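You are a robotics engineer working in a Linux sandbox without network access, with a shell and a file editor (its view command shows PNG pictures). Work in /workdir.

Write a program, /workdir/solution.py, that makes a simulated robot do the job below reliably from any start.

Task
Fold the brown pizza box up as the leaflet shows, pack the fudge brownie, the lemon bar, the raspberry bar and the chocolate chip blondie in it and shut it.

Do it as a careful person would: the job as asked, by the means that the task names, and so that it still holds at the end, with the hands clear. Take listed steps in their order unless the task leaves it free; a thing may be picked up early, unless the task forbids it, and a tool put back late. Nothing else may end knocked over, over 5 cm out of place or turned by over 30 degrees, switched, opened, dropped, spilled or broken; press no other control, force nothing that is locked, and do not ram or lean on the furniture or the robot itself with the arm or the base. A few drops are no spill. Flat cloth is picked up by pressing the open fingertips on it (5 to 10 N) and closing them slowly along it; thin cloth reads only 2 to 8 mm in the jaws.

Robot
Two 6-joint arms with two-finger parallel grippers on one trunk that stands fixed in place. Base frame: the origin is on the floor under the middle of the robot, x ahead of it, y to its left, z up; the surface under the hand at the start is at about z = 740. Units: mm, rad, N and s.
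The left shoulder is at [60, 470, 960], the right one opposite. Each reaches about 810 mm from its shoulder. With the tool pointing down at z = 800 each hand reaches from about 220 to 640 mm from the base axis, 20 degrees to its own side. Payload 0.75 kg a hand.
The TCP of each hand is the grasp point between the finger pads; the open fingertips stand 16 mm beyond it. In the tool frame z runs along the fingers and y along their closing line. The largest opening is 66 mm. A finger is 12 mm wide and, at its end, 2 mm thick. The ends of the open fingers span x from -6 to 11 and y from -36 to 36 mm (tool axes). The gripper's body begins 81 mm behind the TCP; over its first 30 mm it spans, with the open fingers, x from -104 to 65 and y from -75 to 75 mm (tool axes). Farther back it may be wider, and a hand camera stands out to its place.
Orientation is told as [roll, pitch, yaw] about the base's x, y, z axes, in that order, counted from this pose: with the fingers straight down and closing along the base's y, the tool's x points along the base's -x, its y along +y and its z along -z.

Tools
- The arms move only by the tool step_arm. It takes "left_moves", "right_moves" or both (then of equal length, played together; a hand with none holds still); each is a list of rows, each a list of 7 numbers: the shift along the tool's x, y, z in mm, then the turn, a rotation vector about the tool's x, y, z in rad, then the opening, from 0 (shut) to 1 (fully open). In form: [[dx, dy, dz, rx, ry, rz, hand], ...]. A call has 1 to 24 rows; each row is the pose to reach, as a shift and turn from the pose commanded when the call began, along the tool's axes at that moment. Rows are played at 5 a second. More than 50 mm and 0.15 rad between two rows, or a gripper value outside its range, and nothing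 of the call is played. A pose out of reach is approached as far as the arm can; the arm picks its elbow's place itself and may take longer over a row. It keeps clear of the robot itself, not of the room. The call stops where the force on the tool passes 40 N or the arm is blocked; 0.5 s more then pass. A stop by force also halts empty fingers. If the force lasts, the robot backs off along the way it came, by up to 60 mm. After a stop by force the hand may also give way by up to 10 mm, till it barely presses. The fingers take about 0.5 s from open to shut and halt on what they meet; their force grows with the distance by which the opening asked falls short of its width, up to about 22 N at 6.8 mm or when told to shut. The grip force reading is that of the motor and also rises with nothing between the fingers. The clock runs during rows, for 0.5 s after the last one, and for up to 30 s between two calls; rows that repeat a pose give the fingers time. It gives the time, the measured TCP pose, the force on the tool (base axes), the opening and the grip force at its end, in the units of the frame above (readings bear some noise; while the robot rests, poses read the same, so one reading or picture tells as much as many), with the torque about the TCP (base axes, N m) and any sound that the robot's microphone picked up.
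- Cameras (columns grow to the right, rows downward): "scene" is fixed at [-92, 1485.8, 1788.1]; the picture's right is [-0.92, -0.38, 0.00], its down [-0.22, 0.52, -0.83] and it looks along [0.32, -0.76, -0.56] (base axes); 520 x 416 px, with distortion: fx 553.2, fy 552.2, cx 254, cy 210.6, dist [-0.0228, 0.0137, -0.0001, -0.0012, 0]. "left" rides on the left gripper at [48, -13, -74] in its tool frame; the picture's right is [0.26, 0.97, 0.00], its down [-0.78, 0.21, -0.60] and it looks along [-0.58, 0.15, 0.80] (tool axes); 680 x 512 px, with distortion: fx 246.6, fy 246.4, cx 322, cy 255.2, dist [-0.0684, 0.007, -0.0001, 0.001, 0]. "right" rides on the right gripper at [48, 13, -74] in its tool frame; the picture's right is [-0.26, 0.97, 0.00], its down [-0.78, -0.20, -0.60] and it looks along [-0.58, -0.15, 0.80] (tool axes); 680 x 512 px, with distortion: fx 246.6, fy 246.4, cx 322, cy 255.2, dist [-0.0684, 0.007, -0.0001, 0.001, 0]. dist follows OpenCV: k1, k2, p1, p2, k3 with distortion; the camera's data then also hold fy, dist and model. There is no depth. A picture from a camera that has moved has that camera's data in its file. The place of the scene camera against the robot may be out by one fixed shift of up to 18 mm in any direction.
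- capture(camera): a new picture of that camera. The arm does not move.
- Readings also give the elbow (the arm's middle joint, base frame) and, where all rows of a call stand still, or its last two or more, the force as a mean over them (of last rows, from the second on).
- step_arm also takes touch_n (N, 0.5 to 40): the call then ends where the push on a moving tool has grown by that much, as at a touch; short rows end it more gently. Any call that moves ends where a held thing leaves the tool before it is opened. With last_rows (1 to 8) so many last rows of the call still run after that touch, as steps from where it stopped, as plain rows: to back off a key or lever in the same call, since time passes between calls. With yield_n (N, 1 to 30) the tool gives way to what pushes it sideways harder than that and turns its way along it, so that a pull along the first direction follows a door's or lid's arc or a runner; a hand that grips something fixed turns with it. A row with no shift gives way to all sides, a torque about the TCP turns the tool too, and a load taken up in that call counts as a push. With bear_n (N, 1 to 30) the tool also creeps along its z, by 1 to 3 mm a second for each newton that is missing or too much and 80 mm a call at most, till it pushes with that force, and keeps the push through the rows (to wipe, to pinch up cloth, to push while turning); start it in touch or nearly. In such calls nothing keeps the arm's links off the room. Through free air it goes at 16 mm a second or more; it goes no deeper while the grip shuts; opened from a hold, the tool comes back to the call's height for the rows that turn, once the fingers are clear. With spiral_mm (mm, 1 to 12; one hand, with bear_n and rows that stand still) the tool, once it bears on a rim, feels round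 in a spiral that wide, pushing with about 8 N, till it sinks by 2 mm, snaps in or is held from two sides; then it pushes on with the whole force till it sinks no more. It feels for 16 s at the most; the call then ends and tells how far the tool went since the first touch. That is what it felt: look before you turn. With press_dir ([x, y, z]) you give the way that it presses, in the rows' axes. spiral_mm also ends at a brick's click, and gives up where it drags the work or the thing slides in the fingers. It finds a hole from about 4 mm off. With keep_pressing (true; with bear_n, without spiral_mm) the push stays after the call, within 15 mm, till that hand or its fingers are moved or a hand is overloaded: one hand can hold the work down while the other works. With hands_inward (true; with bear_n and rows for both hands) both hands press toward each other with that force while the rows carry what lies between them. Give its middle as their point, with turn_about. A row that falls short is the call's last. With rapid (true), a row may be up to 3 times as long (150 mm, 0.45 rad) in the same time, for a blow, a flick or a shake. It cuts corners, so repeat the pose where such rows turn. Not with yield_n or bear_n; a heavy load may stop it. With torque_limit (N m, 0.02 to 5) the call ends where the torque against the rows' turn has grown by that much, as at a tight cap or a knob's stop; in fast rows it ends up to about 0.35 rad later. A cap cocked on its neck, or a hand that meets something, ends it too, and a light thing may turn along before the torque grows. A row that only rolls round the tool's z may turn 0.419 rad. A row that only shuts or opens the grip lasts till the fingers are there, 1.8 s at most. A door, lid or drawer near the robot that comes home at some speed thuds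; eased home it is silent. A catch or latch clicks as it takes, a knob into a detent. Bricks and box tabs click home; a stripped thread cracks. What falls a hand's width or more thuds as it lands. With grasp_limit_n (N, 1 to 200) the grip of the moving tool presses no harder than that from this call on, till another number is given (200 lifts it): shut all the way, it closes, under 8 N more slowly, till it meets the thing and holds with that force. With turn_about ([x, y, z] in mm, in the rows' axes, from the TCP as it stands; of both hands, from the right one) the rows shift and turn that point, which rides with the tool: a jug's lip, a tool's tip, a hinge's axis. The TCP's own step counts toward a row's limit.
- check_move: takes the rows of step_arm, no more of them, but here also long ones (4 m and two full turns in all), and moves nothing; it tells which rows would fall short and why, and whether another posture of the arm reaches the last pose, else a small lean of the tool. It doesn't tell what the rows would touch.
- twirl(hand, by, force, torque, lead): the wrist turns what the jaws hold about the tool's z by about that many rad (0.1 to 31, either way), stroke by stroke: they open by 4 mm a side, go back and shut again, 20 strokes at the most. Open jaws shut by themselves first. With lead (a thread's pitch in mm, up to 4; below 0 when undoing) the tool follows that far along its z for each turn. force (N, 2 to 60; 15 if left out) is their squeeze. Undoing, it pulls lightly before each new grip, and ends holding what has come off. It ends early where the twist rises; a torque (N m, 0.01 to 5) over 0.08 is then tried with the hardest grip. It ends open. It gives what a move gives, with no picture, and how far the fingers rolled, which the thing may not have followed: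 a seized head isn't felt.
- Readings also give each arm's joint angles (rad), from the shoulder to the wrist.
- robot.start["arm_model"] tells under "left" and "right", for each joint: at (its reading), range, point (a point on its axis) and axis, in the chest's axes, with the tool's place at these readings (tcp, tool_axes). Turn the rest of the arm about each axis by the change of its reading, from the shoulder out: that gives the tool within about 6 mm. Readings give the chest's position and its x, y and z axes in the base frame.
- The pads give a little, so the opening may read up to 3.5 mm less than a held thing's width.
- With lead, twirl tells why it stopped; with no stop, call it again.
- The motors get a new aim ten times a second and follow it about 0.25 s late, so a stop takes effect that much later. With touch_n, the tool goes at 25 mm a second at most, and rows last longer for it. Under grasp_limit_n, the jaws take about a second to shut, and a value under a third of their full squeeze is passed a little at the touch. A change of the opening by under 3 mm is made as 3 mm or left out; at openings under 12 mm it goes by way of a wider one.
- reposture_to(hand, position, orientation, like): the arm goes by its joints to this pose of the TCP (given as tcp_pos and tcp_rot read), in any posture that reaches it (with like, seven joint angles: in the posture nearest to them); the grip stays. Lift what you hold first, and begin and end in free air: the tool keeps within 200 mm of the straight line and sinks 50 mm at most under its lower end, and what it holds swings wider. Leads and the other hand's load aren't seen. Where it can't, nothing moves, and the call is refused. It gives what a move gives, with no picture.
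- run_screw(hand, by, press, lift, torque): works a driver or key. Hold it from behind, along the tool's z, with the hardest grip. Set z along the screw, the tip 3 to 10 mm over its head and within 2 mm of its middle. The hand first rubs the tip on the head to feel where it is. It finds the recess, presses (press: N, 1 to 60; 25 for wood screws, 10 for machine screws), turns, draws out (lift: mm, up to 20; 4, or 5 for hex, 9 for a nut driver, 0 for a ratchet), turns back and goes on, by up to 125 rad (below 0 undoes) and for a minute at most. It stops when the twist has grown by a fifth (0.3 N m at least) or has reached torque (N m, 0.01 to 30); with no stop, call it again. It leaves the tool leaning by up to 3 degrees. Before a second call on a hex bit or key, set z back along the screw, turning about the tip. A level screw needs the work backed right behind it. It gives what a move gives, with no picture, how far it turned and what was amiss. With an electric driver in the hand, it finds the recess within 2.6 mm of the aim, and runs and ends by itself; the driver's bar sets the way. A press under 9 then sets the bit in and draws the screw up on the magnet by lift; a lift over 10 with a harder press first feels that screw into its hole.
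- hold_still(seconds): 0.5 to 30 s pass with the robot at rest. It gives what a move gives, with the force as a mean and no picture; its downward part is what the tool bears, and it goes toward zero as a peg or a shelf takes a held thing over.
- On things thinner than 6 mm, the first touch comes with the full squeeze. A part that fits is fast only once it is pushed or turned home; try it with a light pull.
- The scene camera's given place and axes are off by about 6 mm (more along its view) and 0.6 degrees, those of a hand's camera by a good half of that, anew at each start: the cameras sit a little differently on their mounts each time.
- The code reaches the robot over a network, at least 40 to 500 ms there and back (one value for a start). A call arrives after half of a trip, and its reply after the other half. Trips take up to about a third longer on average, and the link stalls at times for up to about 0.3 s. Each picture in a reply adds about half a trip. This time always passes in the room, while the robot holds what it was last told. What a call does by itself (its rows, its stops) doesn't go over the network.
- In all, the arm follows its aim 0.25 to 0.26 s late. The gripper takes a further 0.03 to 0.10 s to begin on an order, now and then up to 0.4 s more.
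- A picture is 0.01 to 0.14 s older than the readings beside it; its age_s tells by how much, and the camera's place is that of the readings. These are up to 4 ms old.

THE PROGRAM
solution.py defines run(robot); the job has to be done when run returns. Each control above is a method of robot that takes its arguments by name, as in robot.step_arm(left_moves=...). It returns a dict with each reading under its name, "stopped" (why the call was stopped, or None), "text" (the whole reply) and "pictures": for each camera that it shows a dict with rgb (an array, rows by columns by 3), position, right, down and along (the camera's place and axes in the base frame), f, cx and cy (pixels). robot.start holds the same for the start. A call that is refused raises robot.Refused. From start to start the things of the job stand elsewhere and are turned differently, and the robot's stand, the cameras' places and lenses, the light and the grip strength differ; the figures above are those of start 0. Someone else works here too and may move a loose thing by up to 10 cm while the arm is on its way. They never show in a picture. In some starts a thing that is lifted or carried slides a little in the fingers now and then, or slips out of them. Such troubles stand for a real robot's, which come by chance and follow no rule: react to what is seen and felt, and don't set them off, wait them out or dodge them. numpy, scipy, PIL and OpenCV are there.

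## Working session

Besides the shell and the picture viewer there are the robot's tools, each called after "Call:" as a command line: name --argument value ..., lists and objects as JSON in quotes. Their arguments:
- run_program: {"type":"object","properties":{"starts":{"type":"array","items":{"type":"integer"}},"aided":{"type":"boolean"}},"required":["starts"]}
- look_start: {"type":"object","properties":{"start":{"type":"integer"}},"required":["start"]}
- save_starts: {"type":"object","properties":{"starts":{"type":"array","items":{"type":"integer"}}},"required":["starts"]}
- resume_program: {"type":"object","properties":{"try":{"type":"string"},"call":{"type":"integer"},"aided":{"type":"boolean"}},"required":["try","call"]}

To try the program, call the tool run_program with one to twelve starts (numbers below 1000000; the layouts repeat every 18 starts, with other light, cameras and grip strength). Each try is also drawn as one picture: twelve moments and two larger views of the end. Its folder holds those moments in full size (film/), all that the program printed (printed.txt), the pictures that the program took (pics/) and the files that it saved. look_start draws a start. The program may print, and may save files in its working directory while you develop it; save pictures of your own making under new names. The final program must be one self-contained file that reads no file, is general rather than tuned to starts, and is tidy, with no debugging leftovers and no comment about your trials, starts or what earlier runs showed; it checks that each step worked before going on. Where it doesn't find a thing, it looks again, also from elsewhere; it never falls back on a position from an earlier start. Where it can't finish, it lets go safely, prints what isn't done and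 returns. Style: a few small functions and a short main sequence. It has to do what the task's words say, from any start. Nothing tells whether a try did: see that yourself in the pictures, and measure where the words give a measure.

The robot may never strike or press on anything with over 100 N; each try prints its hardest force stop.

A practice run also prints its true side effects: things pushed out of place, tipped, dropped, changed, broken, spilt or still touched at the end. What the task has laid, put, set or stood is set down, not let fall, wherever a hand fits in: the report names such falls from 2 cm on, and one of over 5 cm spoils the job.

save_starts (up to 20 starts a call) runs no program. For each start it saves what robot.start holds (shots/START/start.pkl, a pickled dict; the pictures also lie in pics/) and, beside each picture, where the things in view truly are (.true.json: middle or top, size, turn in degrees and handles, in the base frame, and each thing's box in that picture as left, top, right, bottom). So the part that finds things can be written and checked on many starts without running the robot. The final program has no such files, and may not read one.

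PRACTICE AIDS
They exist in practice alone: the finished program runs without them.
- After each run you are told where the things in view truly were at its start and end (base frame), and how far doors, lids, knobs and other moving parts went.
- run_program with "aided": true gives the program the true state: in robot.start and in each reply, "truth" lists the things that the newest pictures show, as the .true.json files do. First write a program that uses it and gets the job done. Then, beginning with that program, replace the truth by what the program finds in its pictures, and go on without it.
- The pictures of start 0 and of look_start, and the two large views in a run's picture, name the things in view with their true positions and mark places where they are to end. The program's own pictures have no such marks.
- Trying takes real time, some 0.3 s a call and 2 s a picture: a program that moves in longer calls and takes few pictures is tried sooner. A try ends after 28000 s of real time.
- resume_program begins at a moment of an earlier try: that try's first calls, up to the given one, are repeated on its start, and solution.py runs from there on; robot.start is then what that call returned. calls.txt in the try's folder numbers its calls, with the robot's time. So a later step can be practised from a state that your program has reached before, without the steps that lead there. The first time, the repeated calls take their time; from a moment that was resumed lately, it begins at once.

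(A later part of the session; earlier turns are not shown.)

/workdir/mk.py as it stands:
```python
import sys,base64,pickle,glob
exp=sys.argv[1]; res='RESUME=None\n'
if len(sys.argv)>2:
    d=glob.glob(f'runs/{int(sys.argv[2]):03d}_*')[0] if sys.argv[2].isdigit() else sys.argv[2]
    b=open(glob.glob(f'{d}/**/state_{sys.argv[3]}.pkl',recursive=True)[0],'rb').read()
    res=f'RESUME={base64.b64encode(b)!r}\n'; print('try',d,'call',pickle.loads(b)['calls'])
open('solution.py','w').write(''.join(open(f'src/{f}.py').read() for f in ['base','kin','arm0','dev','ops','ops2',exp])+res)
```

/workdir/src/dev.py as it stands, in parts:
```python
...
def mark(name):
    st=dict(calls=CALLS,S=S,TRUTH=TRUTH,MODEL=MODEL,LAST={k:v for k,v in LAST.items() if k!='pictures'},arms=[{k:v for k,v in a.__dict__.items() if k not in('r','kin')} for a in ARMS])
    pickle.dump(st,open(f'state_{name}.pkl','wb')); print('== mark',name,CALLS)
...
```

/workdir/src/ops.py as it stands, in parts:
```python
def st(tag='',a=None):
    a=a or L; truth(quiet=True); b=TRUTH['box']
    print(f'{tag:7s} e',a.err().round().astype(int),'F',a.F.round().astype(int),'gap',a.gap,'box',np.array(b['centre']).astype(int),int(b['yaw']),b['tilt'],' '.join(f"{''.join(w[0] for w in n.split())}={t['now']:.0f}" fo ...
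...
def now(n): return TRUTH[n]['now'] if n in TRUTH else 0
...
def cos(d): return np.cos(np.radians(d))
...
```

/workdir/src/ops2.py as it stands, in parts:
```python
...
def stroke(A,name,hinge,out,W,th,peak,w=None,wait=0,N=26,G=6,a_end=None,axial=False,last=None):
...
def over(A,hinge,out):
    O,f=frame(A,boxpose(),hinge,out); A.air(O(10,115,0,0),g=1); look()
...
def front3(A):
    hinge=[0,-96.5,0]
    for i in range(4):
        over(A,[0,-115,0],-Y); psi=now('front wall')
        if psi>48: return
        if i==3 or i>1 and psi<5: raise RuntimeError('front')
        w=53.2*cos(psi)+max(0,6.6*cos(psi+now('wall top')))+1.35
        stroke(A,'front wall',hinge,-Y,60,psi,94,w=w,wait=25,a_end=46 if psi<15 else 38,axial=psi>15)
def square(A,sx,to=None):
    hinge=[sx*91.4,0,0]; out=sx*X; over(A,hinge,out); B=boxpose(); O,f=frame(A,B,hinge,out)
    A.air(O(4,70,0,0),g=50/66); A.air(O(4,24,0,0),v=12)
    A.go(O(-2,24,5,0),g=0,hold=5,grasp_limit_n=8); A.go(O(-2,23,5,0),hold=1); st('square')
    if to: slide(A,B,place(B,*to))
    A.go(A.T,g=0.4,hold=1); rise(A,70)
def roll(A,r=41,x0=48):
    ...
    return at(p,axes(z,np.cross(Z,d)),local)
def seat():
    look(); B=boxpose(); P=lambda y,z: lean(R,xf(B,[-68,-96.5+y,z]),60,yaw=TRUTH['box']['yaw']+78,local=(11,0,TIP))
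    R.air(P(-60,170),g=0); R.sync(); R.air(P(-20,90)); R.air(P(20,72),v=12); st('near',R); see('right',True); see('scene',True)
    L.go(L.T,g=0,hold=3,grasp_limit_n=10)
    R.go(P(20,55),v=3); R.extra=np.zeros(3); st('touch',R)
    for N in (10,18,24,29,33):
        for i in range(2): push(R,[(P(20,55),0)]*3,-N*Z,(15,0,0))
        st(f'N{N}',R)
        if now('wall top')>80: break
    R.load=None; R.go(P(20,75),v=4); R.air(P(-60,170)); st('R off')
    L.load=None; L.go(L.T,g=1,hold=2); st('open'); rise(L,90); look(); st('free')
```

Call:
resume_program --try "runs/060_start0" --call 717 --aided true

```text
start 0: the program crashed; ended at 1609 s after 9 calls; force stops 0; side effects: shoe basket was pushed out of place; bake box inner is still touched; picture: runs/061_start0/film.png
truly, at the start (base frame, mm): brown pizza box middle [458.0, 199.0, 741.0], turned 17.0 degrees; fudge brownie middle [595.0, -283.0, 754.0], turned 74.0 degrees; brown pizza box inside top [457.0, 201.0, 743.0], turned 17.0 degrees; lemon bar middle [619.0, -213.0, 754.0], turned 72.0 degrees; raspberry bar middle [491.0, -247.0, 754.0], turned 70.0 degrees; chocolate chip blondie middle [515.0, -177.0, 754.0], turned 68.0 degrees; brown pizza box left front ear middle [380.0, 48.0, 741.0], turned to -0.0 degrees (shut 90.0, open 0.0); brown pizza box left side middle [345.0, 165.0, 741.0], turned to 0.0 degrees (shut 90.0, open 0.0); brown pizza box front wall middle [493.0, 81.0, 741.0], turned to -0.0 degrees (shut 90.0, open 0.0); brown pizza box left back ear middle [309.0, 282.0, 741.0], turned to 0.0 degrees (shut 90.0, open 0.0); brown pizza box wall top middle [502.0, 52.0, 741.0], turned to -0.0 degrees (shut 90.0, open 0.0); brown pizza box inner wall middle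 [510.0, 24.0, 741.0], turned to -0.0 degrees (shut 90.0, open 0.0); air vent middle [360.0, -395.0, 751.0], turned -90.0 degrees; bottle collar middle [450.0, -395.0, 752.0], turned -90.0 degrees; small baking sheet middle [555.0, -230.0, 746.0], turned 71.0 degrees; brown pizza box back wall middle [422.0, 317.0, 741.0], turned to -0.0 degrees (shut 90.0, open 0.0)
truly, at the end (base frame, mm): brown pizza box middle [425.0, 266.0, 742.0], turned -6.0 degrees; fudge brownie middle [595.0, -283.0, 754.0], turned 74.0 degrees; brown pizza box inside top [425.0, 268.0, 743.0], turned -6.0 degrees; lemon bar middle [619.0, -213.0, 754.0], turned 72.0 degrees; raspberry bar middle [491.0, -247.0, 754.0], turned 70.0 degrees; chocolate chip blondie middle [515.0, -177.0, 754.0], turned 68.0 degrees; brown pizza box right front ear middle [477.0, 166.0, 768.0], turned to 87.8 degrees (shut 90.0, open 0.0); brown pizza box inner wall middle [414.0, 166.0, 793.0], turned to 90.2 degrees (shut 90.0, open 0.0); brown pizza box wall top middle [411.0, 140.0, 789.0], turned to 30.9 degrees (shut 90.0, open 0.0); brown pizza box front wall middle [413.0, 155.0, 763.0], turned to 55.7 degrees (shut 90.0, open 0.0); brown pizza box right side middle [516.0, 257.0, 768.0], turned to 90.3 degrees (shut 90.0, open 0.0); brown pizza box left front ear middle [353.0, 179.0, 768.0], turned to 87.8 degrees (shut 90.0, open 0.0); brown pizza box left side middle [334.0, 276.0, 768.0], turned to 90.3 degrees (shut 90.0, open 0.0); brown pizza box right back ear middle [497.0, 357.0, 768.0], turned to 81.2 degrees (shut 90.0, open 0.0); brown pizza box left back ear middle [372.0, 376.0, 769.0], turned to 68.7 degrees (shut 90.0, open 0.0); brown pizza box back wall middle [438.0, 389.0,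 742.0], turned to -0.4 degrees (shut 90.0, open 0.0)
truly, parts that move: brown pizza box left front ear turns from 90 (shut) to 0 (open) degrees: -0 at the start, -0 to 87.8 on the way, 87.8 at the end; brown pizza box left side turns from 90 (shut) to 0 (open) degrees: 0 at the start, 0 to 91.1 on the way, 90.3 at the end; brown pizza box front wall turns from 90 (shut) to 0 (open) degrees: -0 at the start, -0 to 90.5 on the way, 55.7 at the end; brown pizza box left back ear turns from 90 (shut) to 0 (open) degrees: 0 at the start, 0 to 68.8 on the way, 68.7 at the end; brown pizza box wall top turns from 90 (shut) to 0 (open) degrees: -0 at the start, -0 to 60.5 on the way, 30.9 at the end; brown pizza box inner wall turns from 90 (shut) to 0 (open) degrees: -0 at the start, -0 to 123.5 on the way, 90.2 at the end; brown pizza box back wall turns from 90 (shut) to 0 (open) degrees: -0 at the start, -2.4 to 1.8 on the way, -0.4 at the end; brown pizza box right side turns from 90 (shut) to 0 (open) degrees: 90.9 at the start, 89.7 to 91.1 on the way, 90.3 at the end
look    e [0 0 0] F [-4  4 -2] gap 66.0 box [413 239 742] -7 0 lfe=90 ls=89 fw=52 lbe=69 wt=31 iw=87 rs=90 rbe=81 rfe=90
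58      e [ 2  2 -2] F [-2  3  2] gap 62.1 box [413 239 742] -7 0 lfe=90 ls=89 fw=52 lbe=69 wt=32 iw=87 rs=90 rbe=81 rfe=90
48      e [ 2 -5  8] F [ 3 -6  6] gap 42.7 box [418 275 741] -7 0 lfe=90 ls=90 fw=56 lbe=69 wt=31 iw=90 rs=90 rbe=81 rfe=90
38      e [ 6 -2 18] F [-2  1 15] gap 38.3 box [421 273 742] -6 0 lfe=90 ls=90 fw=56 lbe=69 wt=31 iw=90 rs=90 rbe=81 rfe=90
31      e [11 -3 25] F [-10   9  27] gap 31.2 box [425 266 742] -6 0 lfe=90 ls=90 fw=56 lbe=69 wt=31 iw=90 rs=90 rbe=81 rfe=90
Traceback (most recent call last):
  File "solution.py", line 158, in run
    main()
    ~~~~^^
  File "solution.py", line 391, in main
    roll(L); slide(L,boxpose(),place(boxpose(),405,200,-4)); mark('sq'); seat(); mark('ro')
    ~~~~^^^
  File "solution.py", line 374, in roll
    if A.F[2]>22: raise RuntimeError('blocked')
                  ^^^^^^^^^^^^^^^^^^^^^^^^^^^^^
RuntimeError: blocked
```

```bash
cd /workdir; ls runs/061_start0 runs/061_start0/film; cat last.py; tail -15 runs/061_start0/calls.txt
```

```text
runs/061_start0:
calls.txt
film
film.png
pics
printed.txt
solution.py

runs/061_start0/film:
00_1520s.png
01_1520s.png
02_1520s.png
03_1600s.png
04_1600s.png
05_1600s.png
06_1600s.png
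07_1600s.png
08_1600s.png
09_1609s.png
10_1609s.png
11_1609s.png
import sys,glob,os
from tools import *
d=sorted(glob.glob('runs/*'),key=os.path.getmtime)[-1]
a=sys.argv[1:]
if a and a[0].startswith('runs/'): d=a.pop(0)
print(d)
if not a or a[0]!='q': print(open(d+'/printed.txt').read()[-9000:])
else: a.pop(0)
f=[x for x in sorted(glob.glob(d+'/pics/*.png')) if not os.path.basename(x).startswith('000')]
if a: f=eval('f['+a[0]+']')
print([os.path.basename(x)[:-4] for x in f])
if f: sheet(f,'v/a.png',2 if len(f)<=4 else 3 if len(f)<=9 else 4,1.0 if len(f)<=2 else 0.9 if len(f)<=4 else 0.66 if len(f)<=9 else 0.5)
712 1589.8 s step_arm
713 1590.9 s step_arm
714 1592.5 s step_arm
715 1594.8 s step_arm
716 1595.8 s step_arm
717 1596.1 s capture
718 1597.4 s step_arm
719 1597.7 s capture
720 1599.2 s step_arm
721 1600.2 s reposture_to
722 1601.9 s step_arm
723 1603.7 s step_arm
724 1605.4 s step_arm
725 1607.3 s step_arm
726 1609.1 s step_arm
```

View /workdir/runs/061_start0/film.png

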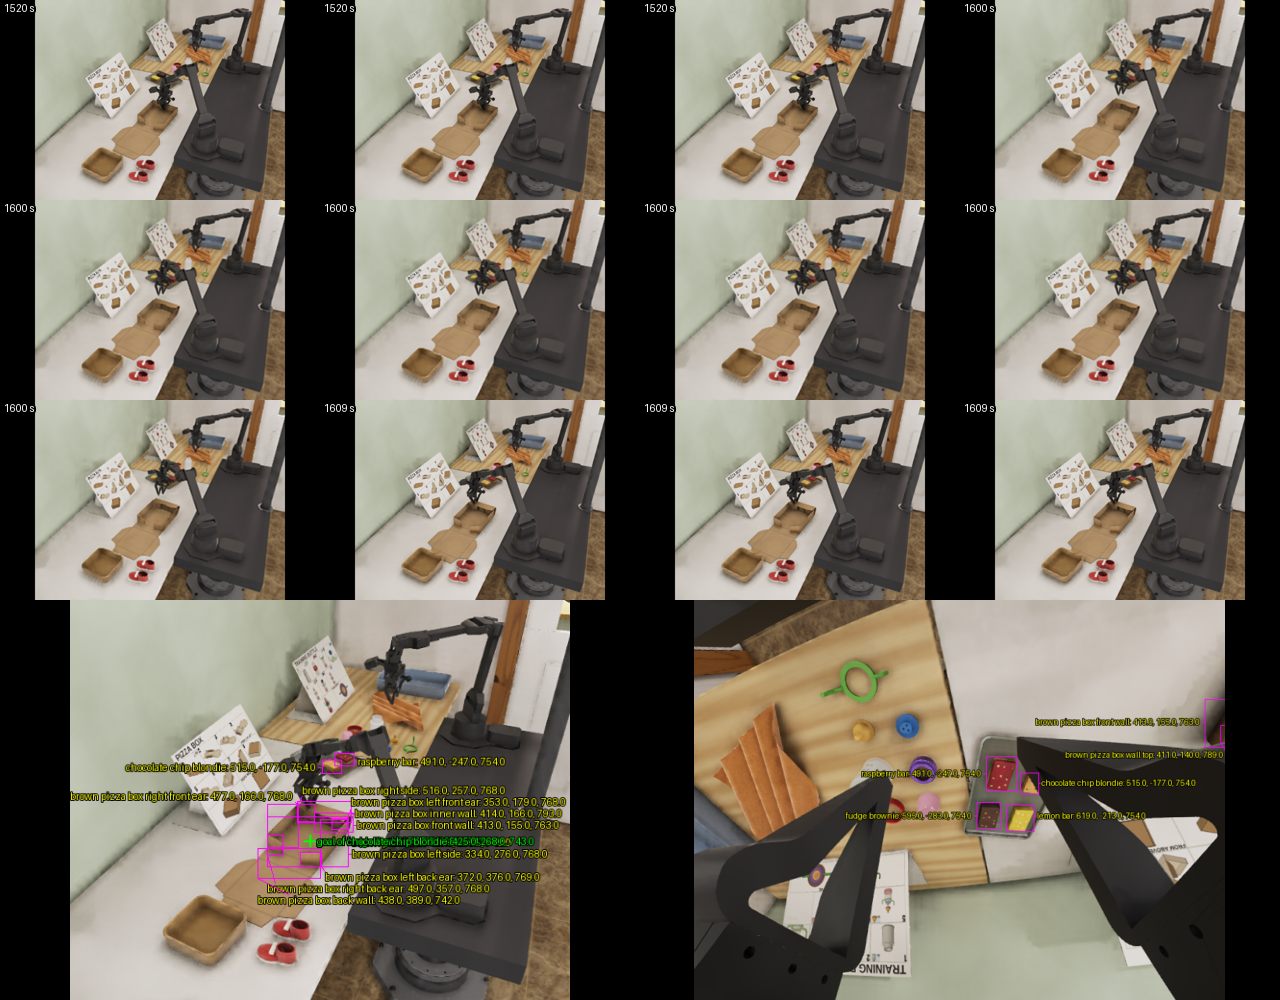

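```bash
cd /workdir; cat runs/058_start0/printed.txt | cut -c1-200 | tail -32; cat runs/059_start0/printed.txt | cut -c1-200 | tail; python mk.py e9 58 f
```

```text
last    e [ 0 -4  2] F [-2 -2 20] gap 25.0 box [409 274 742] -6 0 lfe=89 ls=87 fw=85 lbe=69 wt=-1 iw=64 rs=89 rbe=81 rfe=89
  stroke b8 a24:73,g50,F-1/24 a27:85,g41,F-0/18 a30:91,g37,F3/21 a13:85,g25,F3/20 a25:51,g66,F-2/13
rest    e [0 0 0] F [ 4 -2 -1] gap 66.0 box [409 229 742] -7 0 lfe=85 ls=87 fw=50 lbe=69 iw=71 rs=89 rbe=81 rfe=86
== mark f 664
look    e [0 0 0] F [-4  3  0] gap 66.0 box [409 229 742] -7 0 lfe=85 ls=87 fw=50 lbe=69 iw=71 rs=89 rbe=81 rfe=86
86      e [-1 -1 -3] F [ 4 -6 -1] gap 62.0 box [409 229 742] -7 0 lfe=85 ls=87 fw=50 lbe=69 iw=75 rs=89 rbe=81 rfe=86
77      e [ 0 -1 -2] F [ 5 -6 -1] gap 62.0 box [409 231 742] -7 0 lfe=85 ls=87 fw=51 lbe=69 wt=1 iw=90 rs=89 rbe=81 rfe=87
70      e [-1 -2 -4] F [ 3 -5 -1] gap 58.9 box [409 233 742] -7 0 lfe=85 ls=86 fw=57 lbe=69 wt=2 iw=102 rs=89 rbe=81 rfe=87
63      e [-1 -1 -3] F [ 4 -5 -1] gap 48.8 box [410 240 742] -7 0 lfe=86 ls=86 fw=61 lbe=69 wt=3 iw=108 rs=89 rbe=81 rfe=87
57      e [-1 -2 -3] F [ 3 -6  1] gap 45.8 box [410 240 742] -7 0 lfe=99 ls=88 fw=73 lbe=69 wt=3 iw=111 rs=89 rbe=81 rfe=88
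48      e [-2 -2 -4] F [ 3 -4  1] gap 42.9 box [410 246 741] -7 0 lfe=89 ls=90 fw=80 lbe=69 wt=4 iw=118 rs=89 rbe=81 rfe=89
38      e [ 1 -1  3] F [ 1 -1  6] gap 40.3 box [412 245 741] -7 0 lfe=89 ls=90 fw=82 lbe=69 wt=2 iw=123 rs=90 rbe=81 rfe=89
31      e [ 3 -3  0] F [0 1 4] gap 29.5 box [414 239 742] -7 0 lfe=90 ls=90 fw=89 lbe=69 wt=6 iw=135 rs=90 rbe=81 rfe=90
25      e [ 3 -1  0] F [-4  6  7] gap 23.8 box [414 240 742] -7 0 lfe=90 ls=90 fw=90 lbe=69 wt=11 iw=140 rs=90 rbe=81 rfe=90
20      e [3 1 3] F [-3  6  9] gap 20.4 box [414 239 742] -7 0 lfe=90 ls=90 fw=90 lbe=69 wt=20 iw=137 rs=90 rbe=81 rfe=90
18      e [3 0 3] F [-4  6 12] gap 15.1 box [415 238 742] -7 0 lfe=90 ls=90 fw=91 lbe=69 wt=36 iw=131 rs=90 rbe=81 rfe=90
hold    e [ 3 -2  1] F [0 1 6] gap 10.6 box [415 238 742] -7 0 lfe=90 ls=91 fw=91 lbe=69 wt=50 iw=125 rs=91 rbe=81 rfe=90
== mark sq 682
open    e [ 3 -2  1] F [1 0 1] gap 33.5 box [413 231 742] -7 0 lfe=90 ls=91 fw=88 lbe=69 wt=34 iw=116 rs=91 rbe=81 rfe=90
free    e [0 0 0] F [ 0  0 -3] gap 33.2 box [413 250 742] -7 0 lfe=86 ls=89 fw=52 lbe=69 wt=24 iw=87 rs=90 rbe=81 rfe=87
== mark ro 686
chest axes: [[1.0, 0.0, 0.0], [0.0, 1.0, 0.0], [0.0, 0.0, 1.0]]
loose   e [ 2 -3  1] F [ 1 -1  0] gap 16.5 box [414 235 742] -7 0 lfe=90 ls=91 fw=90 lbe=69 wt=41 iw=126 rs=91 rbe=81 rfe=90
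low     e [ 1 -5  1] F [-1 -1  4] gap 8.5 box [414 236 742] -7 0 lfe=90 ls=91 fw=91 lbe=69 wt=57 iw=122 rs=91 rbe=81 rfe=90
down3   e [ 2 -5  1] F [ 1 -1 24] gap 8.6 box [414 236 742] -7 0 lfe=90 ls=91 fw=90 lbe=69 wt=59 iw=120 rs=91 rbe=81 rfe=90
down6   e [ 2 -5  0] F [ 2 -2 24] gap 8.5 box [414 236 742] -7 0 lfe=90 ls=91 fw=90 lbe=69 wt=60 iw=120 rs=91 rbe=81 rfe=90
down8   e [ 2 -5  0] F [ 2 -3 23] gap 8.5 box [414 236 742] -7 0 lfe=90 ls=91 fw=90 lbe=69 wt=60 iw=119 rs=91 rbe=81 rfe=90
== mark sq2 689
open    e [ 2 -4  0] F [-1  1  2] gap 33.5 box [413 234 741] -7 0 lfe=90 ls=91 fw=89 lbe=69 wt=42 iw=117 rs=91 rbe=81 rfe=90
free    e [0 0 0] F [ 1  0 -3] gap 34.3 box [409 226 816] -7 9 lfe=90 ls=91 fw=87 lbe=69 wt=34 iw=113 bw=-2 rs=91 rbe=81 rfe=90
== mark ro 693
try runs/058_start0 call 664
```

Call:
resume_program --try "runs/058_start0" --call 664 --aided true

```text
start 0: the program crashed; ended at 1505 s after 14 calls; force stops 0; side effects: shoe basket was pushed out of place; bake box front is still touched; bake box roll is still touched; bake box inner is still touched; picture: runs/062_start0/film.png
truly, at the start (base frame, mm): brown pizza box middle [458.0, 199.0, 741.0], turned 17.0 degrees; fudge brownie middle [595.0, -283.0, 754.0], turned 74.0 degrees; brown pizza box inside top [457.0, 201.0, 743.0], turned 17.0 degrees; lemon bar middle [619.0, -213.0, 754.0], turned 72.0 degrees; raspberry bar middle [491.0, -247.0, 754.0], turned 70.0 degrees; chocolate chip blondie middle [515.0, -177.0, 754.0], turned 68.0 degrees; brown pizza box left front ear middle [380.0, 48.0, 741.0], turned to -0.0 degrees (shut 90.0, open 0.0); brown pizza box left side middle [345.0, 165.0, 741.0], turned to 0.0 degrees (shut 90.0, open 0.0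); brown pizza box front wall middle [493.0, 81.0, 741.0], turned to -0.0 degrees (shut 90.0, open 0.0); brown pizza box left back ear middle [309.0, 282.0, 741.0], turned to 0.0 degrees (shut 90.0, open 0.0); brown pizza box wall top middle [502.0, 52.0, 741.0], turned to -0.0 degrees (shut 90.0, open 0.0); brown pizza box inner wall middle [510.0, 24.0, 741.0], turned to -0.0 degrees (shut 90.0, open 0.0); air vent middle [360.0, -395.0, 751.0], turned -90.0 degrees; bottle collar middle [450.0, -395.0, 752.0], turned -90.0 degrees; small baking sheet middle [555.0, -230.0, 746.0], turned 71.0 degrees; brown pizza box back wall middle [422.0, 317.0, 741.0], turned to -0.0 degrees (shut 90.0, open 0.0)
truly, at the end (base frame, mm): brown pizza box middle [418.0, 242.0, 741.0], turned -5.0 degrees; fudge brownie middle [595.0, -283.0, 754.0], turned 74.0 degrees; brown pizza box inside top [418.0, 244.0, 743.0], turned -5.0 degrees; lemon bar middle [619.0, -213.0, 754.0], turned 72.0 degrees; raspberry bar middle [491.0, -247.0, 754.0], turned 70.0 degrees; chocolate chip blondie middle [515.0, -177.0, 754.0], turned 68.0 degrees; brown pizza box right front ear middle [471.0, 143.0, 768.0], turned to 88.9 degrees (shut 90.0, open 0.0); brown pizza box inner wall middle [410.0, 159.0, 791.0], turned to 119.0 degrees (shut 90.0, open 0.0); brown pizza box wall top middle [408.0, 135.0, 797.0], turned to 3.1 degrees (shut 90.0, open 0.0); brown pizza box front wall middle [409.0, 141.0, 768.0], turned to 78.2 degrees (shut 90.0, open 0.0); brown pizza box right side middle [509.0, 234.0, 768.0], turned to 89.9 degrees (shut 90.0, open 0.0); brown pizza box left front ear middle [347.0, 155.0, 768.0], turned to 89.0 degrees (shut 90.0, open 0.0); brown pizza box left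 side middle [327.0, 251.0, 768.0], turned to 90.1 degrees (shut 90.0, open 0.0); brown pizza box right back ear middle [490.0, 333.0, 768.0], turned to 81.4 degrees (shut 90.0, open 0.0); brown pizza box left back ear middle [364.0, 351.0, 768.0], turned to 68.8 degrees (shut 90.0, open 0.0); brown pizza box back wall middle [430.0, 365.0, 742.0], turned to -0.0 degrees (shut 90.0, open 0.0)
truly, parts that move: brown pizza box left front ear turns from 90 (shut) to 0 (open) degrees: -0 at the start, -0 to 99.3 on the way, 89 at the end; brown pizza box left side turns from 90 (shut) to 0 (open) degrees: 0 at the start, 0 to 90.1 on the way, 90.1 at the end; brown pizza box front wall turns from 90 (shut) to 0 (open) degrees: -0 at the start, -0 to 90.6 on the way, 78.2 at the end; brown pizza box left back ear turns from 90 (shut) to 0 (open) degrees: 0 at the start, 0 to 68.8 on the way, 68.8 at the end; brown pizza box wall top turns from 90 (shut) to 0 (open) degrees: -0 at the start, -1.2 to 5.2 on the way, 3.1 at the end; brown pizza box inner wall turns from 90 (shut) to 0 (open) degrees: -0 at the start, -0 to 119 on the way, 119 at the end; brown pizza box back wall turns from 90 (shut) to 0 (open) degrees: -0 at the start, -0 to -0 on the way, -0 at the end; brown pizza box right front ear turns from 90 (shut) to 0 (open) degrees: 87.1 at the start, 86.5 to 90.2 on the way, 88.9 at the end
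look    e [0 0 0] F [-4  4 -1] gap 66.0 box [409 229 742] -7 0 lfe=85 ls=87 fw=50 lbe=69 iw=71 rs=89 rbe=81 rfe=86
86      e [ 1 -1  3] F [ 7 -8 -1] gap 62.0 box [409 229 742] -7 0 lfe=85 ls=87 fw=50 lbe=69 iw=71 rs=89 rbe=81 rfe=86
77      e [ 1 -2  3] F [ 6 -7  0] gap 62.0 box [409 230 742] -7 0 lfe=85 ls=87 fw=50 lbe=69 iw=86 rs=89 rbe=81 rfe=86
70      e [ 1 -2  2] F [ 5 -7  0] gap 58.9 box [409 231 742] -7 0 lfe=85 ls=86 fw=56 lbe=69 wt=2 iw=97 rs=89 rbe=81 rfe=87
63      e [ 1 -3  3] F [ 5 -6 -1] gap 49.0 box [410 240 742] -6 0 lfe=85 ls=86 fw=58 lbe=69 wt=3 iw=104 rs=89 rbe=81 rfe=87
57      e [ 2 -3  2] F [ 4 -5  1] gap 46.2 box [411 248 742] -6 0 lfe=88 ls=86 fw=62 lbe=69 wt=3 iw=110 rs=89 rbe=81 rfe=87
48      e [ 1 -5  5] F [ 4 -5  2] gap 42.6 box [411 249 741] -6 0 lfe=99 ls=89 fw=74 lbe=69 wt=4 iw=112 rs=89 rbe=81 rfe=88
38      e [ 5 -2 10] F [1 0 7] gap 39.8 box [413 248 741] -6 0 lfe=89 ls=90 fw=77 lbe=69 wt=4 iw=117 rs=90 rbe=81 rfe=89
31      e [ 9 -4 17] F [-5  8 18] gap 38.3 box [416 245 741] -5 0 lfe=89 ls=90 fw=77 lbe=69 wt=4 iw=118 rs=90 rbe=81 rfe=89
24      e [11 -2 24] F [-8 10 23] gap 37.8 box [418 242 741] -5 0 lfe=89 ls=90 fw=78 lbe=69 wt=3 iw=119 rs=90 rbe=81 rfe=89
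Traceback (most recent call last):
  File "solution.py", line 158, in run
    main()
    ~~~~^^
  File "solution.py", line 391, in main
    roll(L); slide(L,boxpose(),place(boxpose(),405,200,-4)); mark('sq'); seat(); mark('ro')
    ~~~~^^^
  File "solution.py", line 374, in roll
    if A.F[2]>22: raise RuntimeError('blocked')
                  ^^^^^^^^^^^^^^^^^^^^^^^^^^^^^
RuntimeError: blocked
```

```bash
cd /workdir
sed -i 's/def seat():/def seat(yaw=62):/; s/TRUTH\[.box.\]\[.yaw.\]+78/TRUTH["box"]["yaw"]+yaw/' src/ops2.py
cat > src/e9.py <<'E'
def main():
    seat(); mark('ro')
E
python mk.py e9 59 sq2; grep -n "def seat" -A12 src/ops2.py | head -20
```

```text
try runs/059_start0 call 689
71:def seat(yaw=62):
72-    look(); B=boxpose(); P=lambda y,z: lean(R,xf(B,[-68,-96.5+y,z]),60,yaw=TRUTH["box"]["yaw"]+yaw,local=(11,0,TIP))
73-    R.air(P(-60,170),g=0); R.sync(); R.air(P(-20,90)); R.air(P(20,72),v=12); st('near',R); see('right',True); see('scene',True)
74-    L.go(L.T,g=0,hold=3,grasp_limit_n=10)
75-    R.go(P(20,55),v=3); R.extra=np.zeros(3); st('touch',R)
76-    for N in (10,18,24,29,33):
77-        for i in range(2): push(R,[(P(20,55),0)]*3,-N*Z,(15,0,0))
78-        st(f'N{N}',R)
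79-        if now('wall top')>80: break
80-    R.load=None; R.go(P(20,75),v=4); R.air(P(-60,170)); st('R off')
81-    L.load=None; L.go(L.T,g=1,hold=2); st('open'); rise(L,90); look(); st('free')
```

Call:
resume_program --try "runs/059_start0" --call 689 --aided true

```text
start 0: the program ran to its end; ended at 1555 s after 25 calls; force stops 0; side effects: shoe basket was pushed out of place; picture: runs/063_start0/film.png
truly, at the start (base frame, mm): brown pizza box middle [458.0, 199.0, 741.0], turned 17.0 degrees; fudge brownie middle [595.0, -283.0, 754.0], turned 74.0 degrees; brown pizza box inside top [457.0, 201.0, 743.0], turned 17.0 degrees; lemon bar middle [619.0, -213.0, 754.0], turned 72.0 degrees; raspberry bar middle [491.0, -247.0, 754.0], turned 70.0 degrees; chocolate chip blondie middle [515.0, -177.0, 754.0], turned 68.0 degrees; brown pizza box left front ear middle [380.0, 48.0, 741.0], turned to -0.0 degrees (shut 90.0, open 0.0); brown pizza box left side middle [345.0, 165.0, 741.0], turned to 0.0 degrees (shut 90.0, open 0.0); brown pizza box front wall middle [493.0, 81.0, 741.0], turned to -0.0 degrees (shut 90.0, open 0.0); brown pizza box left back ear middle [309.0, 282.0, 741.0], turned to 0.0 degrees (shut 90.0, open 0.0); brown pizza box wall top middle [502.0, 52.0, 741.0], turned to -0.0 degrees (shut 90.0, open 0.0); brown pizza box inner wall middle [510.0, 24.0, 741.0], turned to -0.0 degrees (shut 90.0, open 0.0); air vent middle [360.0, -395.0, 751.0], turned -90.0 degrees; bottle collar middle [450.0, -395.0, 752.0], turned -90.0 degrees; small baking sheet middle [555.0, -230.0, 746.0], turned 71.0 degrees; brown pizza box back wall middle [422.0, 317.0, 741.0], turned to -0.0 degrees (shut 90.0, open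 0.0)
truly, at the end (base frame, mm): brown pizza box middle [412.0, 241.0, 742.0], turned -7.0 degrees; fudge brownie middle [595.0, -283.0, 754.0], turned 74.0 degrees; brown pizza box inside top [412.0, 243.0, 743.0], turned -7.0 degrees; raspberry bar middle [491.0, -247.0, 754.0], turned 70.0 degrees; brown pizza box inner wall middle [399.0, 138.0, 794.0], turned to 85.4 degrees (shut 90.0, open 0.0); brown pizza box wall top middle [395.0, 112.0, 787.0], turned to 34.2 degrees (shut 90.0, open 0.0); brown pizza box front wall middle [397.0, 129.0, 762.0], turned to 51.6 degrees (shut 90.0, open 0.0); brown pizza box left front ear middle [337.0, 155.0, 769.0], turned to 86.4 degrees (shut 90.0, open 0.0); brown pizza box right front ear middle [462.0, 139.0, 768.0], turned to 87.2 degrees (shut 90.0, open 0.0); brown pizza box left side middle [320.0, 253.0, 768.0], turned to 88.8 degrees (shut 90.0, open 0.0); brown pizza box right side middle [503.0, 229.0, 768.0], turned to 89.8 degrees (shut 90.0, open 0.0); brown pizza box right back ear middle [486.0, 330.0, 768.0], turned to 81.3 degrees (shut 90.0, open 0.0); brown pizza box left back ear middle [361.0, 352.0, 769.0], turned to 68.7 degrees (shut 90.0, open 0.0); brown pizza box back wall middle [427.0, 363.0, 742.0], turned to -0.1 degrees (shut 90.0, open 0.0); brown pizza box lid middle [442.0, 480.0, 741.0], turned to 0.0 degrees (shut 90.0, open 0.0); box leaflet middle [777.0, 148.0, 873.0], turned -90.0 degrees
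truly, parts that move: brown pizza box left front ear turns from 90 (shut) to 0 (open) degrees: -0 at the start, -0 to 86.4 on the way, 86.4 at the end; brown pizza box left side turns from 90 (shut) to 0 (open) degrees: 0 at the start, 0 to 90.9 on the way, 88.8 at the end; brown pizza box front wall turns from 90 (shut) to 0 (open) degrees: -0 at the start, -0 to 90.5 on the way, 51.6 at the end; brown pizza box left back ear turns from 90 (shut) to 0 (open) degrees: 0 at the start, 0 to 68.8 on the way, 68.7 at the end; brown pizza box wall top turns from 90 (shut) to 0 (open) degrees: -0 at the start, -0 to 64.9 on the way, 34.2 at the end; brown pizza box inner wall turns from 90 (shut) to 0 (open) degrees: -0 at the start, -0 to 119.3 on the way, 85.4 at the end; brown pizza box back wall turns from 90 (shut) to 0 (open) degrees: -0 at the start, -0.6 to -0 on the way, -0.1 at the end; brown pizza box right side turns from 90 (shut) to 0 (open) degrees: 90.9 at the start, 89.8 to 90.9 on the way, 89.8 at the end
near    e [0 0 0] F [-2 -3  3] gap 0.0 box [414 237 741] -7 0 lfe=90 ls=91 fw=90 lbe=69 wt=60 iw=119 rs=91 rbe=81 rfe=90
touch   e [-1  5 11] F [-3 -2  8] gap 0.0 box [414 237 741] -7 0 lfe=90 ls=91 fw=90 lbe=69 wt=60 iw=119 rs=91 rbe=81 rfe=90
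N10     e [-9  5 -6] F [-3  4 10] gap 0.0 box [414 237 742] -7 0 lfe=90 ls=91 fw=90 lbe=69 wt=61 iw=119 rs=91 rbe=81 rfe=90
N18     e [-9  5 -6] F [-3  6 20] gap 0.0 box [414 237 742] -7 0 lfe=90 ls=91 fw=90 lbe=69 wt=61 iw=119 rs=91 rbe=81 rfe=90
N24     e [-9  5 -6] F [-4  4 27] gap 0.0 box [413 236 742] -7 0 lfe=90 ls=91 fw=90 lbe=69 wt=61 iw=119 rs=91 rbe=81 rfe=90
N29     e [-9  5 -7] F [-4  2 30] gap 0.0 box [413 236 742] -7 0 lfe=90 ls=91 fw=90 lbe=69 wt=61 iw=118 rs=91 rbe=81 rfe=90
N33     e [-9  5 -7] F [-3  3 32] gap 0.0 box [413 236 742] -7 0 lfe=90 ls=91 fw=90 lbe=69 wt=65 iw=115 rs=91 rbe=81 rfe=90
R off   e [ 2 -5  0] F [ 2 -2 27] gap 8.6 box [413 236 741] -7 0 lfe=90 ls=91 fw=90 lbe=69 wt=65 iw=115 rs=91 rbe=81 rfe=90
open    e [-1 -8  0] F [ 0 -2  8] gap 65.6 box [414 250 741] -7 0 lfe=90 ls=91 fw=90 lbe=69 wt=49 iw=116 rs=91 rbe=81 rfe=90
free    e [0 0 0] F [-1  1 -2] gap 66.0 box [412 241 742] -7 0 lfe=86 ls=89 fw=52 lbe=69 wt=34 iw=85 rs=90 rbe=81 rfe=90
== mark ro 714
```

```bash
cd /workdir; python last.py q; tail -30 runs/063_start0/calls.txt | head -5
```

```text
runs/063_start0
['753_left', '754_left', '759_right', '760_scene', '778_left']
685 1515.8 s step_arm
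686 1517.2 s step_arm
687 1518.5 s step_arm
688 1519.9 s step_arm
689 1520.1 s capture
```

View /workdir/v/a.png

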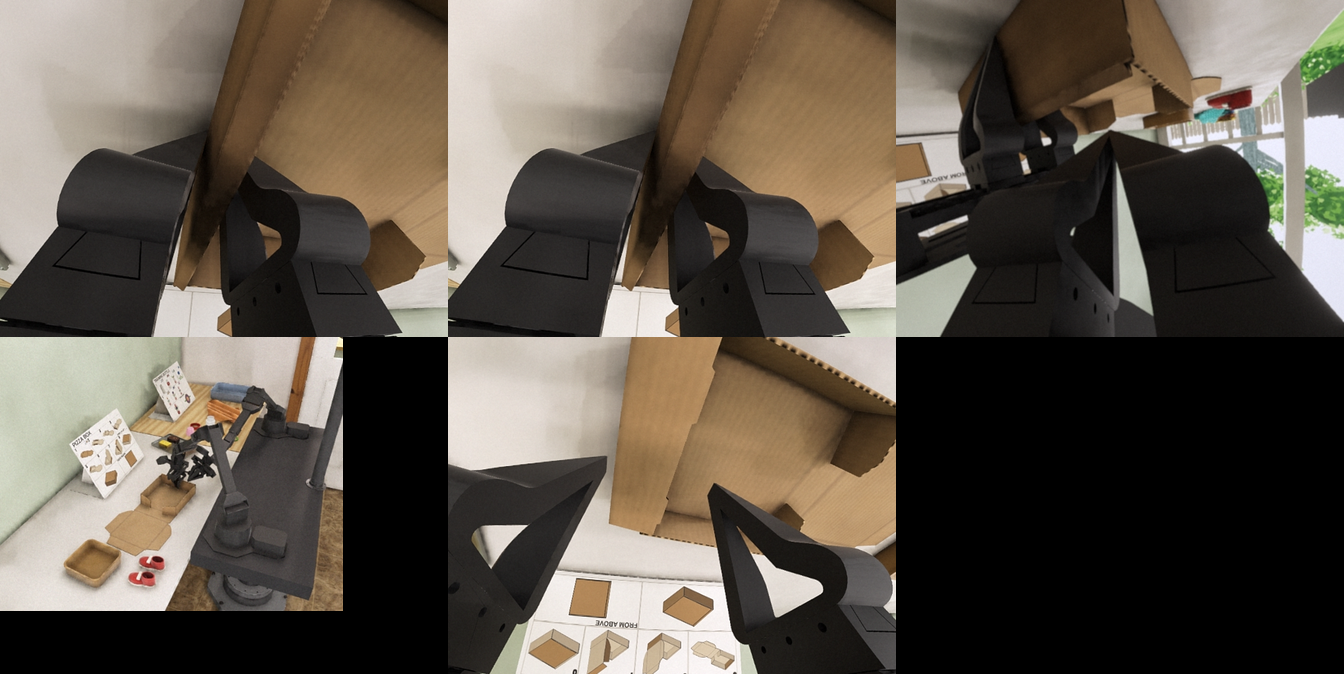

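```bash
cd /workdir; for r in 049 050 051 054; do echo == $r; grep -n -i -E "pinch|stroke|upper|iw=|wt=" runs/${r}_start0/printed.txt | cut -c1-190 | tail -22 | head -14; done
```

```text
== 049
10:  upper -0.0 0.0 0.3
11:  pinch a-2:-0,g59,F14/24 a12:8,g59,F16/27 a24:16,g58,F14/28 a33:26,g57,F12/28 a40:37,g56,F11/24 rest 14.0
12:  upper 0.5 14.0 -0.0
== 050
4:  upper -0.4 13.9 0.0
5:  pinch a-3:14,g59,F13/23 a12:27,g57,F14/29 a24:37,g56,F13/26 a33:49,g54,F12/26 a40:59,g53,F10/28 rest 29.1
6:  upper 0.5 29.1 -0.0
7:clamp21 e [ 1 -1  0] F [ 4 -5  0] gap 2.1 box [410 281 742] -4 0 lfe=85 ls=71 fw=1 lbe=-1 wt=9 iw=67 rs=70 rbe=-1 rfe=80
9:(0, 100) e [2 0 0] F [ 2 -3  1] gap 2.1 box [409 283 742] -4 0 lfe=85 ls=71 fw=2 lbe=-1 wt=10 iw=86 rs=70 rbe=-1 rfe=80
10:(0, 145) e [3 0 1] F [ 0 -1  3] gap 2.0 box [409 283 741] -5 0 lfe=85 ls=71 fw=2 lbe=-1 wt=10 iw=131 rs=70 rbe=-1 rfe=80
11:(50, 100) e [ 1  0 -4] F [ 3 -3 -4] gap 2.0 box [409 303 757] -5 7 lfe=85 ls=71 fw=5 lbe=-1 wt=7 iw=129 bw=4 rs=70 rbe=-1 rfe=80
12:(100, 58) e [ 1  0 -2] F [2 0 1] gap 2.0 box [411 349 762] -5 9 lfe=85 ls=71 fw=8 wt=7 iw=132 bw=4 rs=70 rfe=80
13:(60, 70) e [ 0  1 -4] F [ 0  2 -2] gap 2.0 box [409 313 760] -5 8 lfe=85 ls=71 fw=6 wt=5 iw=110 bw=4 rs=70 rfe=80
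14:free    e [0 0 0] F [ 3 -2 -2] gap 26.0 box [409 314 742] -4 0 lfe=84 ls=71 wt=1 iw=81 rs=70 rfe=80
15:rest    e [0 0 0] F [-3  3  0] gap 66.0 box [409 314 742] -4 0 lfe=84 ls=71 wt=1 iw=81 rs=70 rfe=80
17:(-0.3, 82.39999999999999) e [ 0 -4  2] F [ 0 -5 10] gap 61.5 box [409 314 742] -4 0 lfe=84 ls=71 iw=79 rs=70 rfe=80
18:(66, 90) e [-1  0  1] F [ 3 -3 -1] gap 62.0 box [409 314 742] -4 0 lfe=84 ls=71 iw=81 rs=70 rfe=80
19:(74, 106) e [0 0 1] F [ 1 -2  1] gap 62.0 box [409 314 742] -4 0 lfe=84 ls=71 iw=81 rs=70 rfe=80
== 051
11:150     e [ 4 -2  6] F [-2  3 15] gap 2.1 box [400 201 741] -4 0 lfe=84 ls=71 fw=7 lbe=-1 wt=9 iw=132 rs=70 rbe=-1 rfe=80
12:loose   e [ 3 -8 14] F [-4  0 20] gap 18.3 box [400 201 741] -4 0 lfe=84 ls=71 fw=3 lbe=-1 wt=5 iw=124 rs=70 rbe=-1 rfe=80
13:upright e [ 1 -3  2] F [-2  3  4] gap 30.1 box [401 211 742] -4 0 lfe=84 ls=71 lbe=-1 wt=5 iw=126 rs=70 rbe=-1 rfe=80
14:down    e [ 0 -3  3] F [-1 -1  7] gap 29.8 box [401 213 742] -4 0 lfe=84 ls=71 lbe=-1 wt=5 iw=152 rs=70 rbe=-1 rfe=80
15:flat    e [ 1  0 -3] F [ 2 -1 20] gap 30.5 box [401 213 742] -4 0 lfe=84 ls=71 lbe=-1 wt=25 iw=155 rs=70 rbe=-1 rfe=80
16:rest    e [0 0 0] F [ 0  1 -2] gap 65.9 box [402 215 742] -4 0 lfe=84 ls=71 lbe=-1 wt=12 iw=93 rs=70 rbe=-1 rfe=80
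18:look    e [0 0 0] F [ 4 -5 -2] gap 65.9 box [402 215 742] -4 0 lfe=84 ls=71 lbe=-1 wt=12 iw=93 rs=70 rbe=-1 rfe=80
19:  pinch a-2:0,g65,F13/26 a12:15,g64,F14/29 a24:28,g63,F13/27 a36:40,g62,F10/27 a48:52,g60,F9/26 rest 22.2
20:look    e [0 0 0] F [-3  4 -1] gap 65.6 box [401 240 742] -5 0 lfe=85 ls=71 fw=22 lbe=-1 wt=12 iw=92 rs=70 rbe=-1 rfe=80
21:  pinch a-2:25,g64,F13/25 a12:50,g55,F12/28 a24:96,g24,F7/20 rest 46.2
22:look    e [0 0 0] F [-2  4 -1] gap 65.7 box [401 267 742] -6 0 lfe=85 ls=71 fw=46 lbe=-1 wt=10 iw=75 rs=71 rbe=-1 rfe=80
24:(46.1, 85.9) e [0 0 0] F [1 0 1] gap 61.7 box [401 267 742] -6 0 lfe=85 ls=71 fw=46 lbe=-1 wt=10 iw=79 rs=71 rbe=-1 rfe=80
25:(64, 94.9) e [ 0  0 -3] F [ 3 -4  0] gap 61.7 box [401 268 742] -6 0 lfe=85 ls=71 fw=46 lbe=-1 wt=10 iw=87 rs=71 rbe=-1 rfe=80
26:(74, 106.9) e [-1  1 -1] F [ 2 -2  1] gap 61.7 box [401 268 742] -6 0 lfe=85 ls=71 fw=46 lbe=-1 wt=10 iw=87 rs=71 rbe=-1 rfe=80
== 054
33:rest    e [0 0 0] F [-1  1 -2] gap 65.5 box [408 233 742] -6 0 lfe=71 ls=74 lbe=69 wt=1 iw=76 rs=73 rbe=82 rfe=81
34:  stroke b2 a-2:-0,g46,F6/26 a37:-0,g44,F1/18 a41:-0,g44,F2/18 a46:-0,g40,F4/19 a25:-0,g65,F-2/14
35:rest    e [0 0 0] F [-1  0 -2] gap 66.0 box [408 230 742] -7 0 lfe=71 ls=74 lbe=69 wt=1 iw=76 rs=73 rbe=82 rfe=81
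36:  stroke b2 a-2:-0,g44,F2/26 a12:-0,g42,F10/21 a37:-0,g42,F5/17 a41:-0,g41,F2/20 a46:-0,g41,F4/19 a25:-0,g65,F-0/8
37:rest    e [0 0 0] F [-1 -1 -2] gap 65.7 box [408 226 742] -7 0 lfe=71 ls=74 lbe=69 wt=1 iw=76 rs=73 rbe=82 rfe=81
38:  stroke b2 a-2:-0,g43,F6/22 a12:-0,g40,F11/22 a37:-0,g41,F4/19 a41:-0,g40,F5/20 a46:-0,g40,F3/21 a25:-0,g66,F-0/13
39:rest    e [0 0 0] F [ 0  0 -2] gap 65.6 box [409 240 742] -7 0 lfe=71 ls=74 lbe=69 wt=1 iw=48 rs=73 rbe=82 rfe=81
41:look    e [0 0 0] F [-2  3 -1] gap 65.6 box [409 240 742] -7 0 lfe=71 ls=74 lbe=69 wt=1 iw=48 rs=73 rbe=82 rfe=81
43:37      e [ 0 -1  0] F [ 5 -8 -1] gap 61.5 box [410 245 742] -7 0 lfe=71 ls=74 lbe=69 iw=44 rs=73 rbe=82 rfe=81
44:53      e [-1  0 -4] F [ 4 -7 -2] gap 61.6 box [410 247 742] -8 0 lfe=71 ls=74 lbe=69 iw=44 rs=73 rbe=82 rfe=81
45:64      e [ 0  0 -6] F [ 3 -7 -1] gap 61.6 box [410 247 742] -8 0 lfe=71 ls=74 lbe=69 iw=44 rs=73 rbe=82 rfe=81
46:58      e [ 0  1 -5] F [ 4 -4 -2] gap 55.5 box [410 247 742] -8 0 lfe=71 ls=74 lbe=69 iw=44 rs=73 rbe=82 rfe=81
47:50      e [-1  0 -8] F [ 3 -3 -2] gap 47.7 box [410 247 742] -8 0 lfe=71 ls=74 lbe=69 iw=44 rs=73 rbe=82 rfe=81
48:42      e [ 0  1 -8] F [ 3 -4 -2] gap 44.7 box [410 247 742] -8 0 lfe=71 ls=74 lbe=69 iw=44 rs=73 rbe=82 rfe=81
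```

```bash
cd /workdir
cat > src/e9.py <<'E'
def main():
    hinge=[0,-149.7,0]
    for i in range(7):
        over(L,hinge,-Y); th=now('wall top')+now('inner wall'); st('look')
        if th>84: break
        stroke(L,'wall top',hinge,-Y,58.9,th,150,w=58.9*cos(th)+0.3 if th<20 else None,wait=25 if th>40 else 0)
        if now('inner wall')>10: print('inner won'); return
    mark('t')
    front3(L); mark('f')
    square(L,1); square(L,-1,(400,195,-4)); mark('sq')
E
python - <<'E'
import re
s=open('/workdir/src/ops2.py').read()
s=s.replace("w=53.2*cos(psi)+max(0,6.6*cos(psi+now('wall top')))+1.35\n        stroke","w=53.2*cos(psi)+max(0,6.6*cos(psi+now('wall top')))+1.35\n        stroke")
open('/workdir/src/ops2.py','w').write(s)
E
python mk.py e9 54 e; grep -n "mark e" -B6 runs/054_start0/printed.txt | cut -c1-160
```

```text
try runs/054_start0 call 289
18-open    e [-2  0  0] F [-1  2 11] gap 60.3 box [373 182 741] -3 0 lfe=72 ls=74 lbe=69 rs=76 rbe=82 rfe=-18
19-free    e [0 0 0] F [ 1  1 -3] gap 60.3 box [373 182 742] -3 0 lfe=72 ls=74 lbe=69 rs=76 rbe=82 rfe=-18
20-over    e [0 0 0] F [ 1 -1  1] gap 66.0 box [371 181 742] -4 0 lfe=72 ls=74 lbe=69 rs=75 rbe=82 rfe=-14
21-in      e [-5 -7  0] F [-7  2 16] gap 5.5 box [373 184 742] -6 0 lfe=72 ls=74 lbe=69 rs=68 rbe=82 rfe=137
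22-open    e [3 3 1] F [-5  6 11] gap 61.5 box [376 185 741] -5 0 lfe=72 ls=74 lbe=69 rs=73 rbe=82 rfe=82
23-free    e [0 0 0] F [ 0  0 -2] gap 61.0 box [376 185 742] -5 0 lfe=72 ls=74 lbe=69 rs=73 rbe=82 rfe=82
24:== mark e 289
```

Call:
resume_program --try "runs/054_start0" --call 289 --aided true

```text
start 0: the program ran to its end; ended at 715 s after 27 calls; force stops 0; side effects: none; picture: runs/064_start0/film.png
truly, at the start (base frame, mm): brown pizza box middle [458.0, 199.0, 741.0], turned 17.0 degrees; fudge brownie middle [595.0, -283.0, 754.0], turned 74.0 degrees; brown pizza box inside top [457.0, 201.0, 743.0], turned 17.0 degrees; lemon bar middle [619.0, -213.0, 754.0], turned 72.0 degrees; raspberry bar middle [491.0, -247.0, 754.0], turned 70.0 degrees; chocolate chip blondie middle [515.0, -177.0, 754.0], turned 68.0 degrees; brown pizza box left front ear middle [380.0, 48.0, 741.0], turned to -0.0 degrees (shut 90.0, open 0.0); brown pizza box left side middle [345.0, 165.0, 741.0], turned to 0.0 degrees (shut 90.0, open 0.0); brown pizza box front wall middle [493.0, 81.0, 741.0], turned to -0.0 degrees (shut 90.0, open 0.0); brown pizza box left back ear middle [309.0, 282.0, 741.0], turned to 0.0 degrees (shut 90.0, open 0.0); brown pizza box wall top middle [502.0, 52.0, 741.0], turned to -0.0 degrees (shut 90.0, open 0.0); brown pizza box inner wall middle [510.0, 24.0, 741.0], turned to -0.0 degrees (shut 90.0, open 0.0); air vent middle [360.0, -395.0, 751.0], turned -90.0 degrees; bottle collar middle [450.0, -395.0, 752.0], turned -90.0 degrees; small baking sheet middle [555.0, -230.0, 746.0], turned 71.0 degrees; brown pizza box back wall middle [422.0, 317.0, 741.0], turned to -0.0 degrees (shut 90.0,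 open 0.0)
truly, at the end (base frame, mm): brown pizza box middle [405.0, 205.0, 742.0], turned -5.0 degrees; fudge brownie middle [595.0, -283.0, 754.0], turned 74.0 degrees; brown pizza box inside top [406.0, 206.0, 743.0], turned -5.0 degrees; lemon bar middle [619.0, -213.0, 754.0], turned 72.0 degrees; raspberry bar middle [491.0, -247.0, 754.0], turned 70.0 degrees; chocolate chip blondie middle [515.0, -177.0, 754.0], turned 68.0 degrees; brown pizza box inner wall middle [388.0, 24.0, 752.0], turned to 18.2 degrees (shut 90.0, open 0.0); brown pizza box wall top middle [391.0, 52.0, 742.0], turned to 1.8 degrees (shut 90.0, open 0.0); brown pizza box front wall middle [394.0, 82.0, 742.0], turned to 0.7 degrees (shut 90.0, open 0.0); brown pizza box right front ear middle [467.0, 100.0, 775.0], turned to 81.3 degrees (shut 90.0, open 0.0); brown pizza box left front ear middle [324.0, 109.0, 775.0], turned to 71.4 degrees (shut 90.0, open 0.0); brown pizza box right side middle [504.0, 195.0, 767.0], turned to 72.8 degrees (shut 90.0, open 0.0); brown pizza box left side middle [307.0, 214.0, 767.0], turned to 74.4 degrees (shut 90.0, open 0.0); brown pizza box right back ear middle [486.0, 295.0, 775.0], turned to 81.8 degrees (shut 90.0, open 0.0); brown pizza box left back ear middle [343.0, 315.0, 774.0], turned to 69.3 degrees (shut 90.0, open 0.0); air vent middle [360.0, -395.0, 751.0], turned -90.0 degrees
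truly, parts that move: brown pizza box left front ear turns from 90 (shut) to 0 (open) degrees: -0 at the start, -36.4 to 138.8 on the way, 71.4 at the end; brown pizza box left side turns from 90 (shut) to 0 (open) degrees: 0 at the start, 0 to 148.7 on the way, 74.4 at the end; brown pizza box front wall turns from 90 (shut) to 0 (open) degrees: -0 at the start, -0.1 to 0.7 on the way, 0.7 at the end; brown pizza box left back ear turns from 90 (shut) to 0 (open) degrees: 0 at the start, -36.3 to 131.2 on the way, 69.3 at the end; brown pizza box wall top turns from 90 (shut) to 0 (open) degrees: -0 at the start, -0 to 15.5 on the way, 1.8 at the end; brown pizza box inner wall turns from 90 (shut) to 0 (open) degrees: -0 at the start, -0 to 46.2 on the way, 18.2 at the end; brown pizza box back wall turns from 90 (shut) to 0 (open) degrees: -0 at the start, -0.2 to 0.3 on the way, 0 at the end; brown pizza box right side turns from 90 (shut) to 0 (open) degrees: 0 at the start, 0 to 149.8 on the way, 72.8 at the end
look    e [0 0 0] F [-3  4 -2] gap 66.0 box [376 185 742] -5 0 lfe=72 ls=74 lbe=69 rs=73 rbe=82 rfe=82
  stroke b4 a-2:1,g65,F14/25 a12:9,g64,F15/26 a24:15,g63,F14/27 a36:16,g61,F12/25 a46:13,g58,F11/26 a46:2,g64,F-1/11
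rest    e [0 0 0] F [-1  0 -2] gap 66.0 box [405 205 742] -5 0 lfe=71 ls=74 lbe=69 wt=2 iw=18 rs=73 rbe=82 rfe=81
inner won
```

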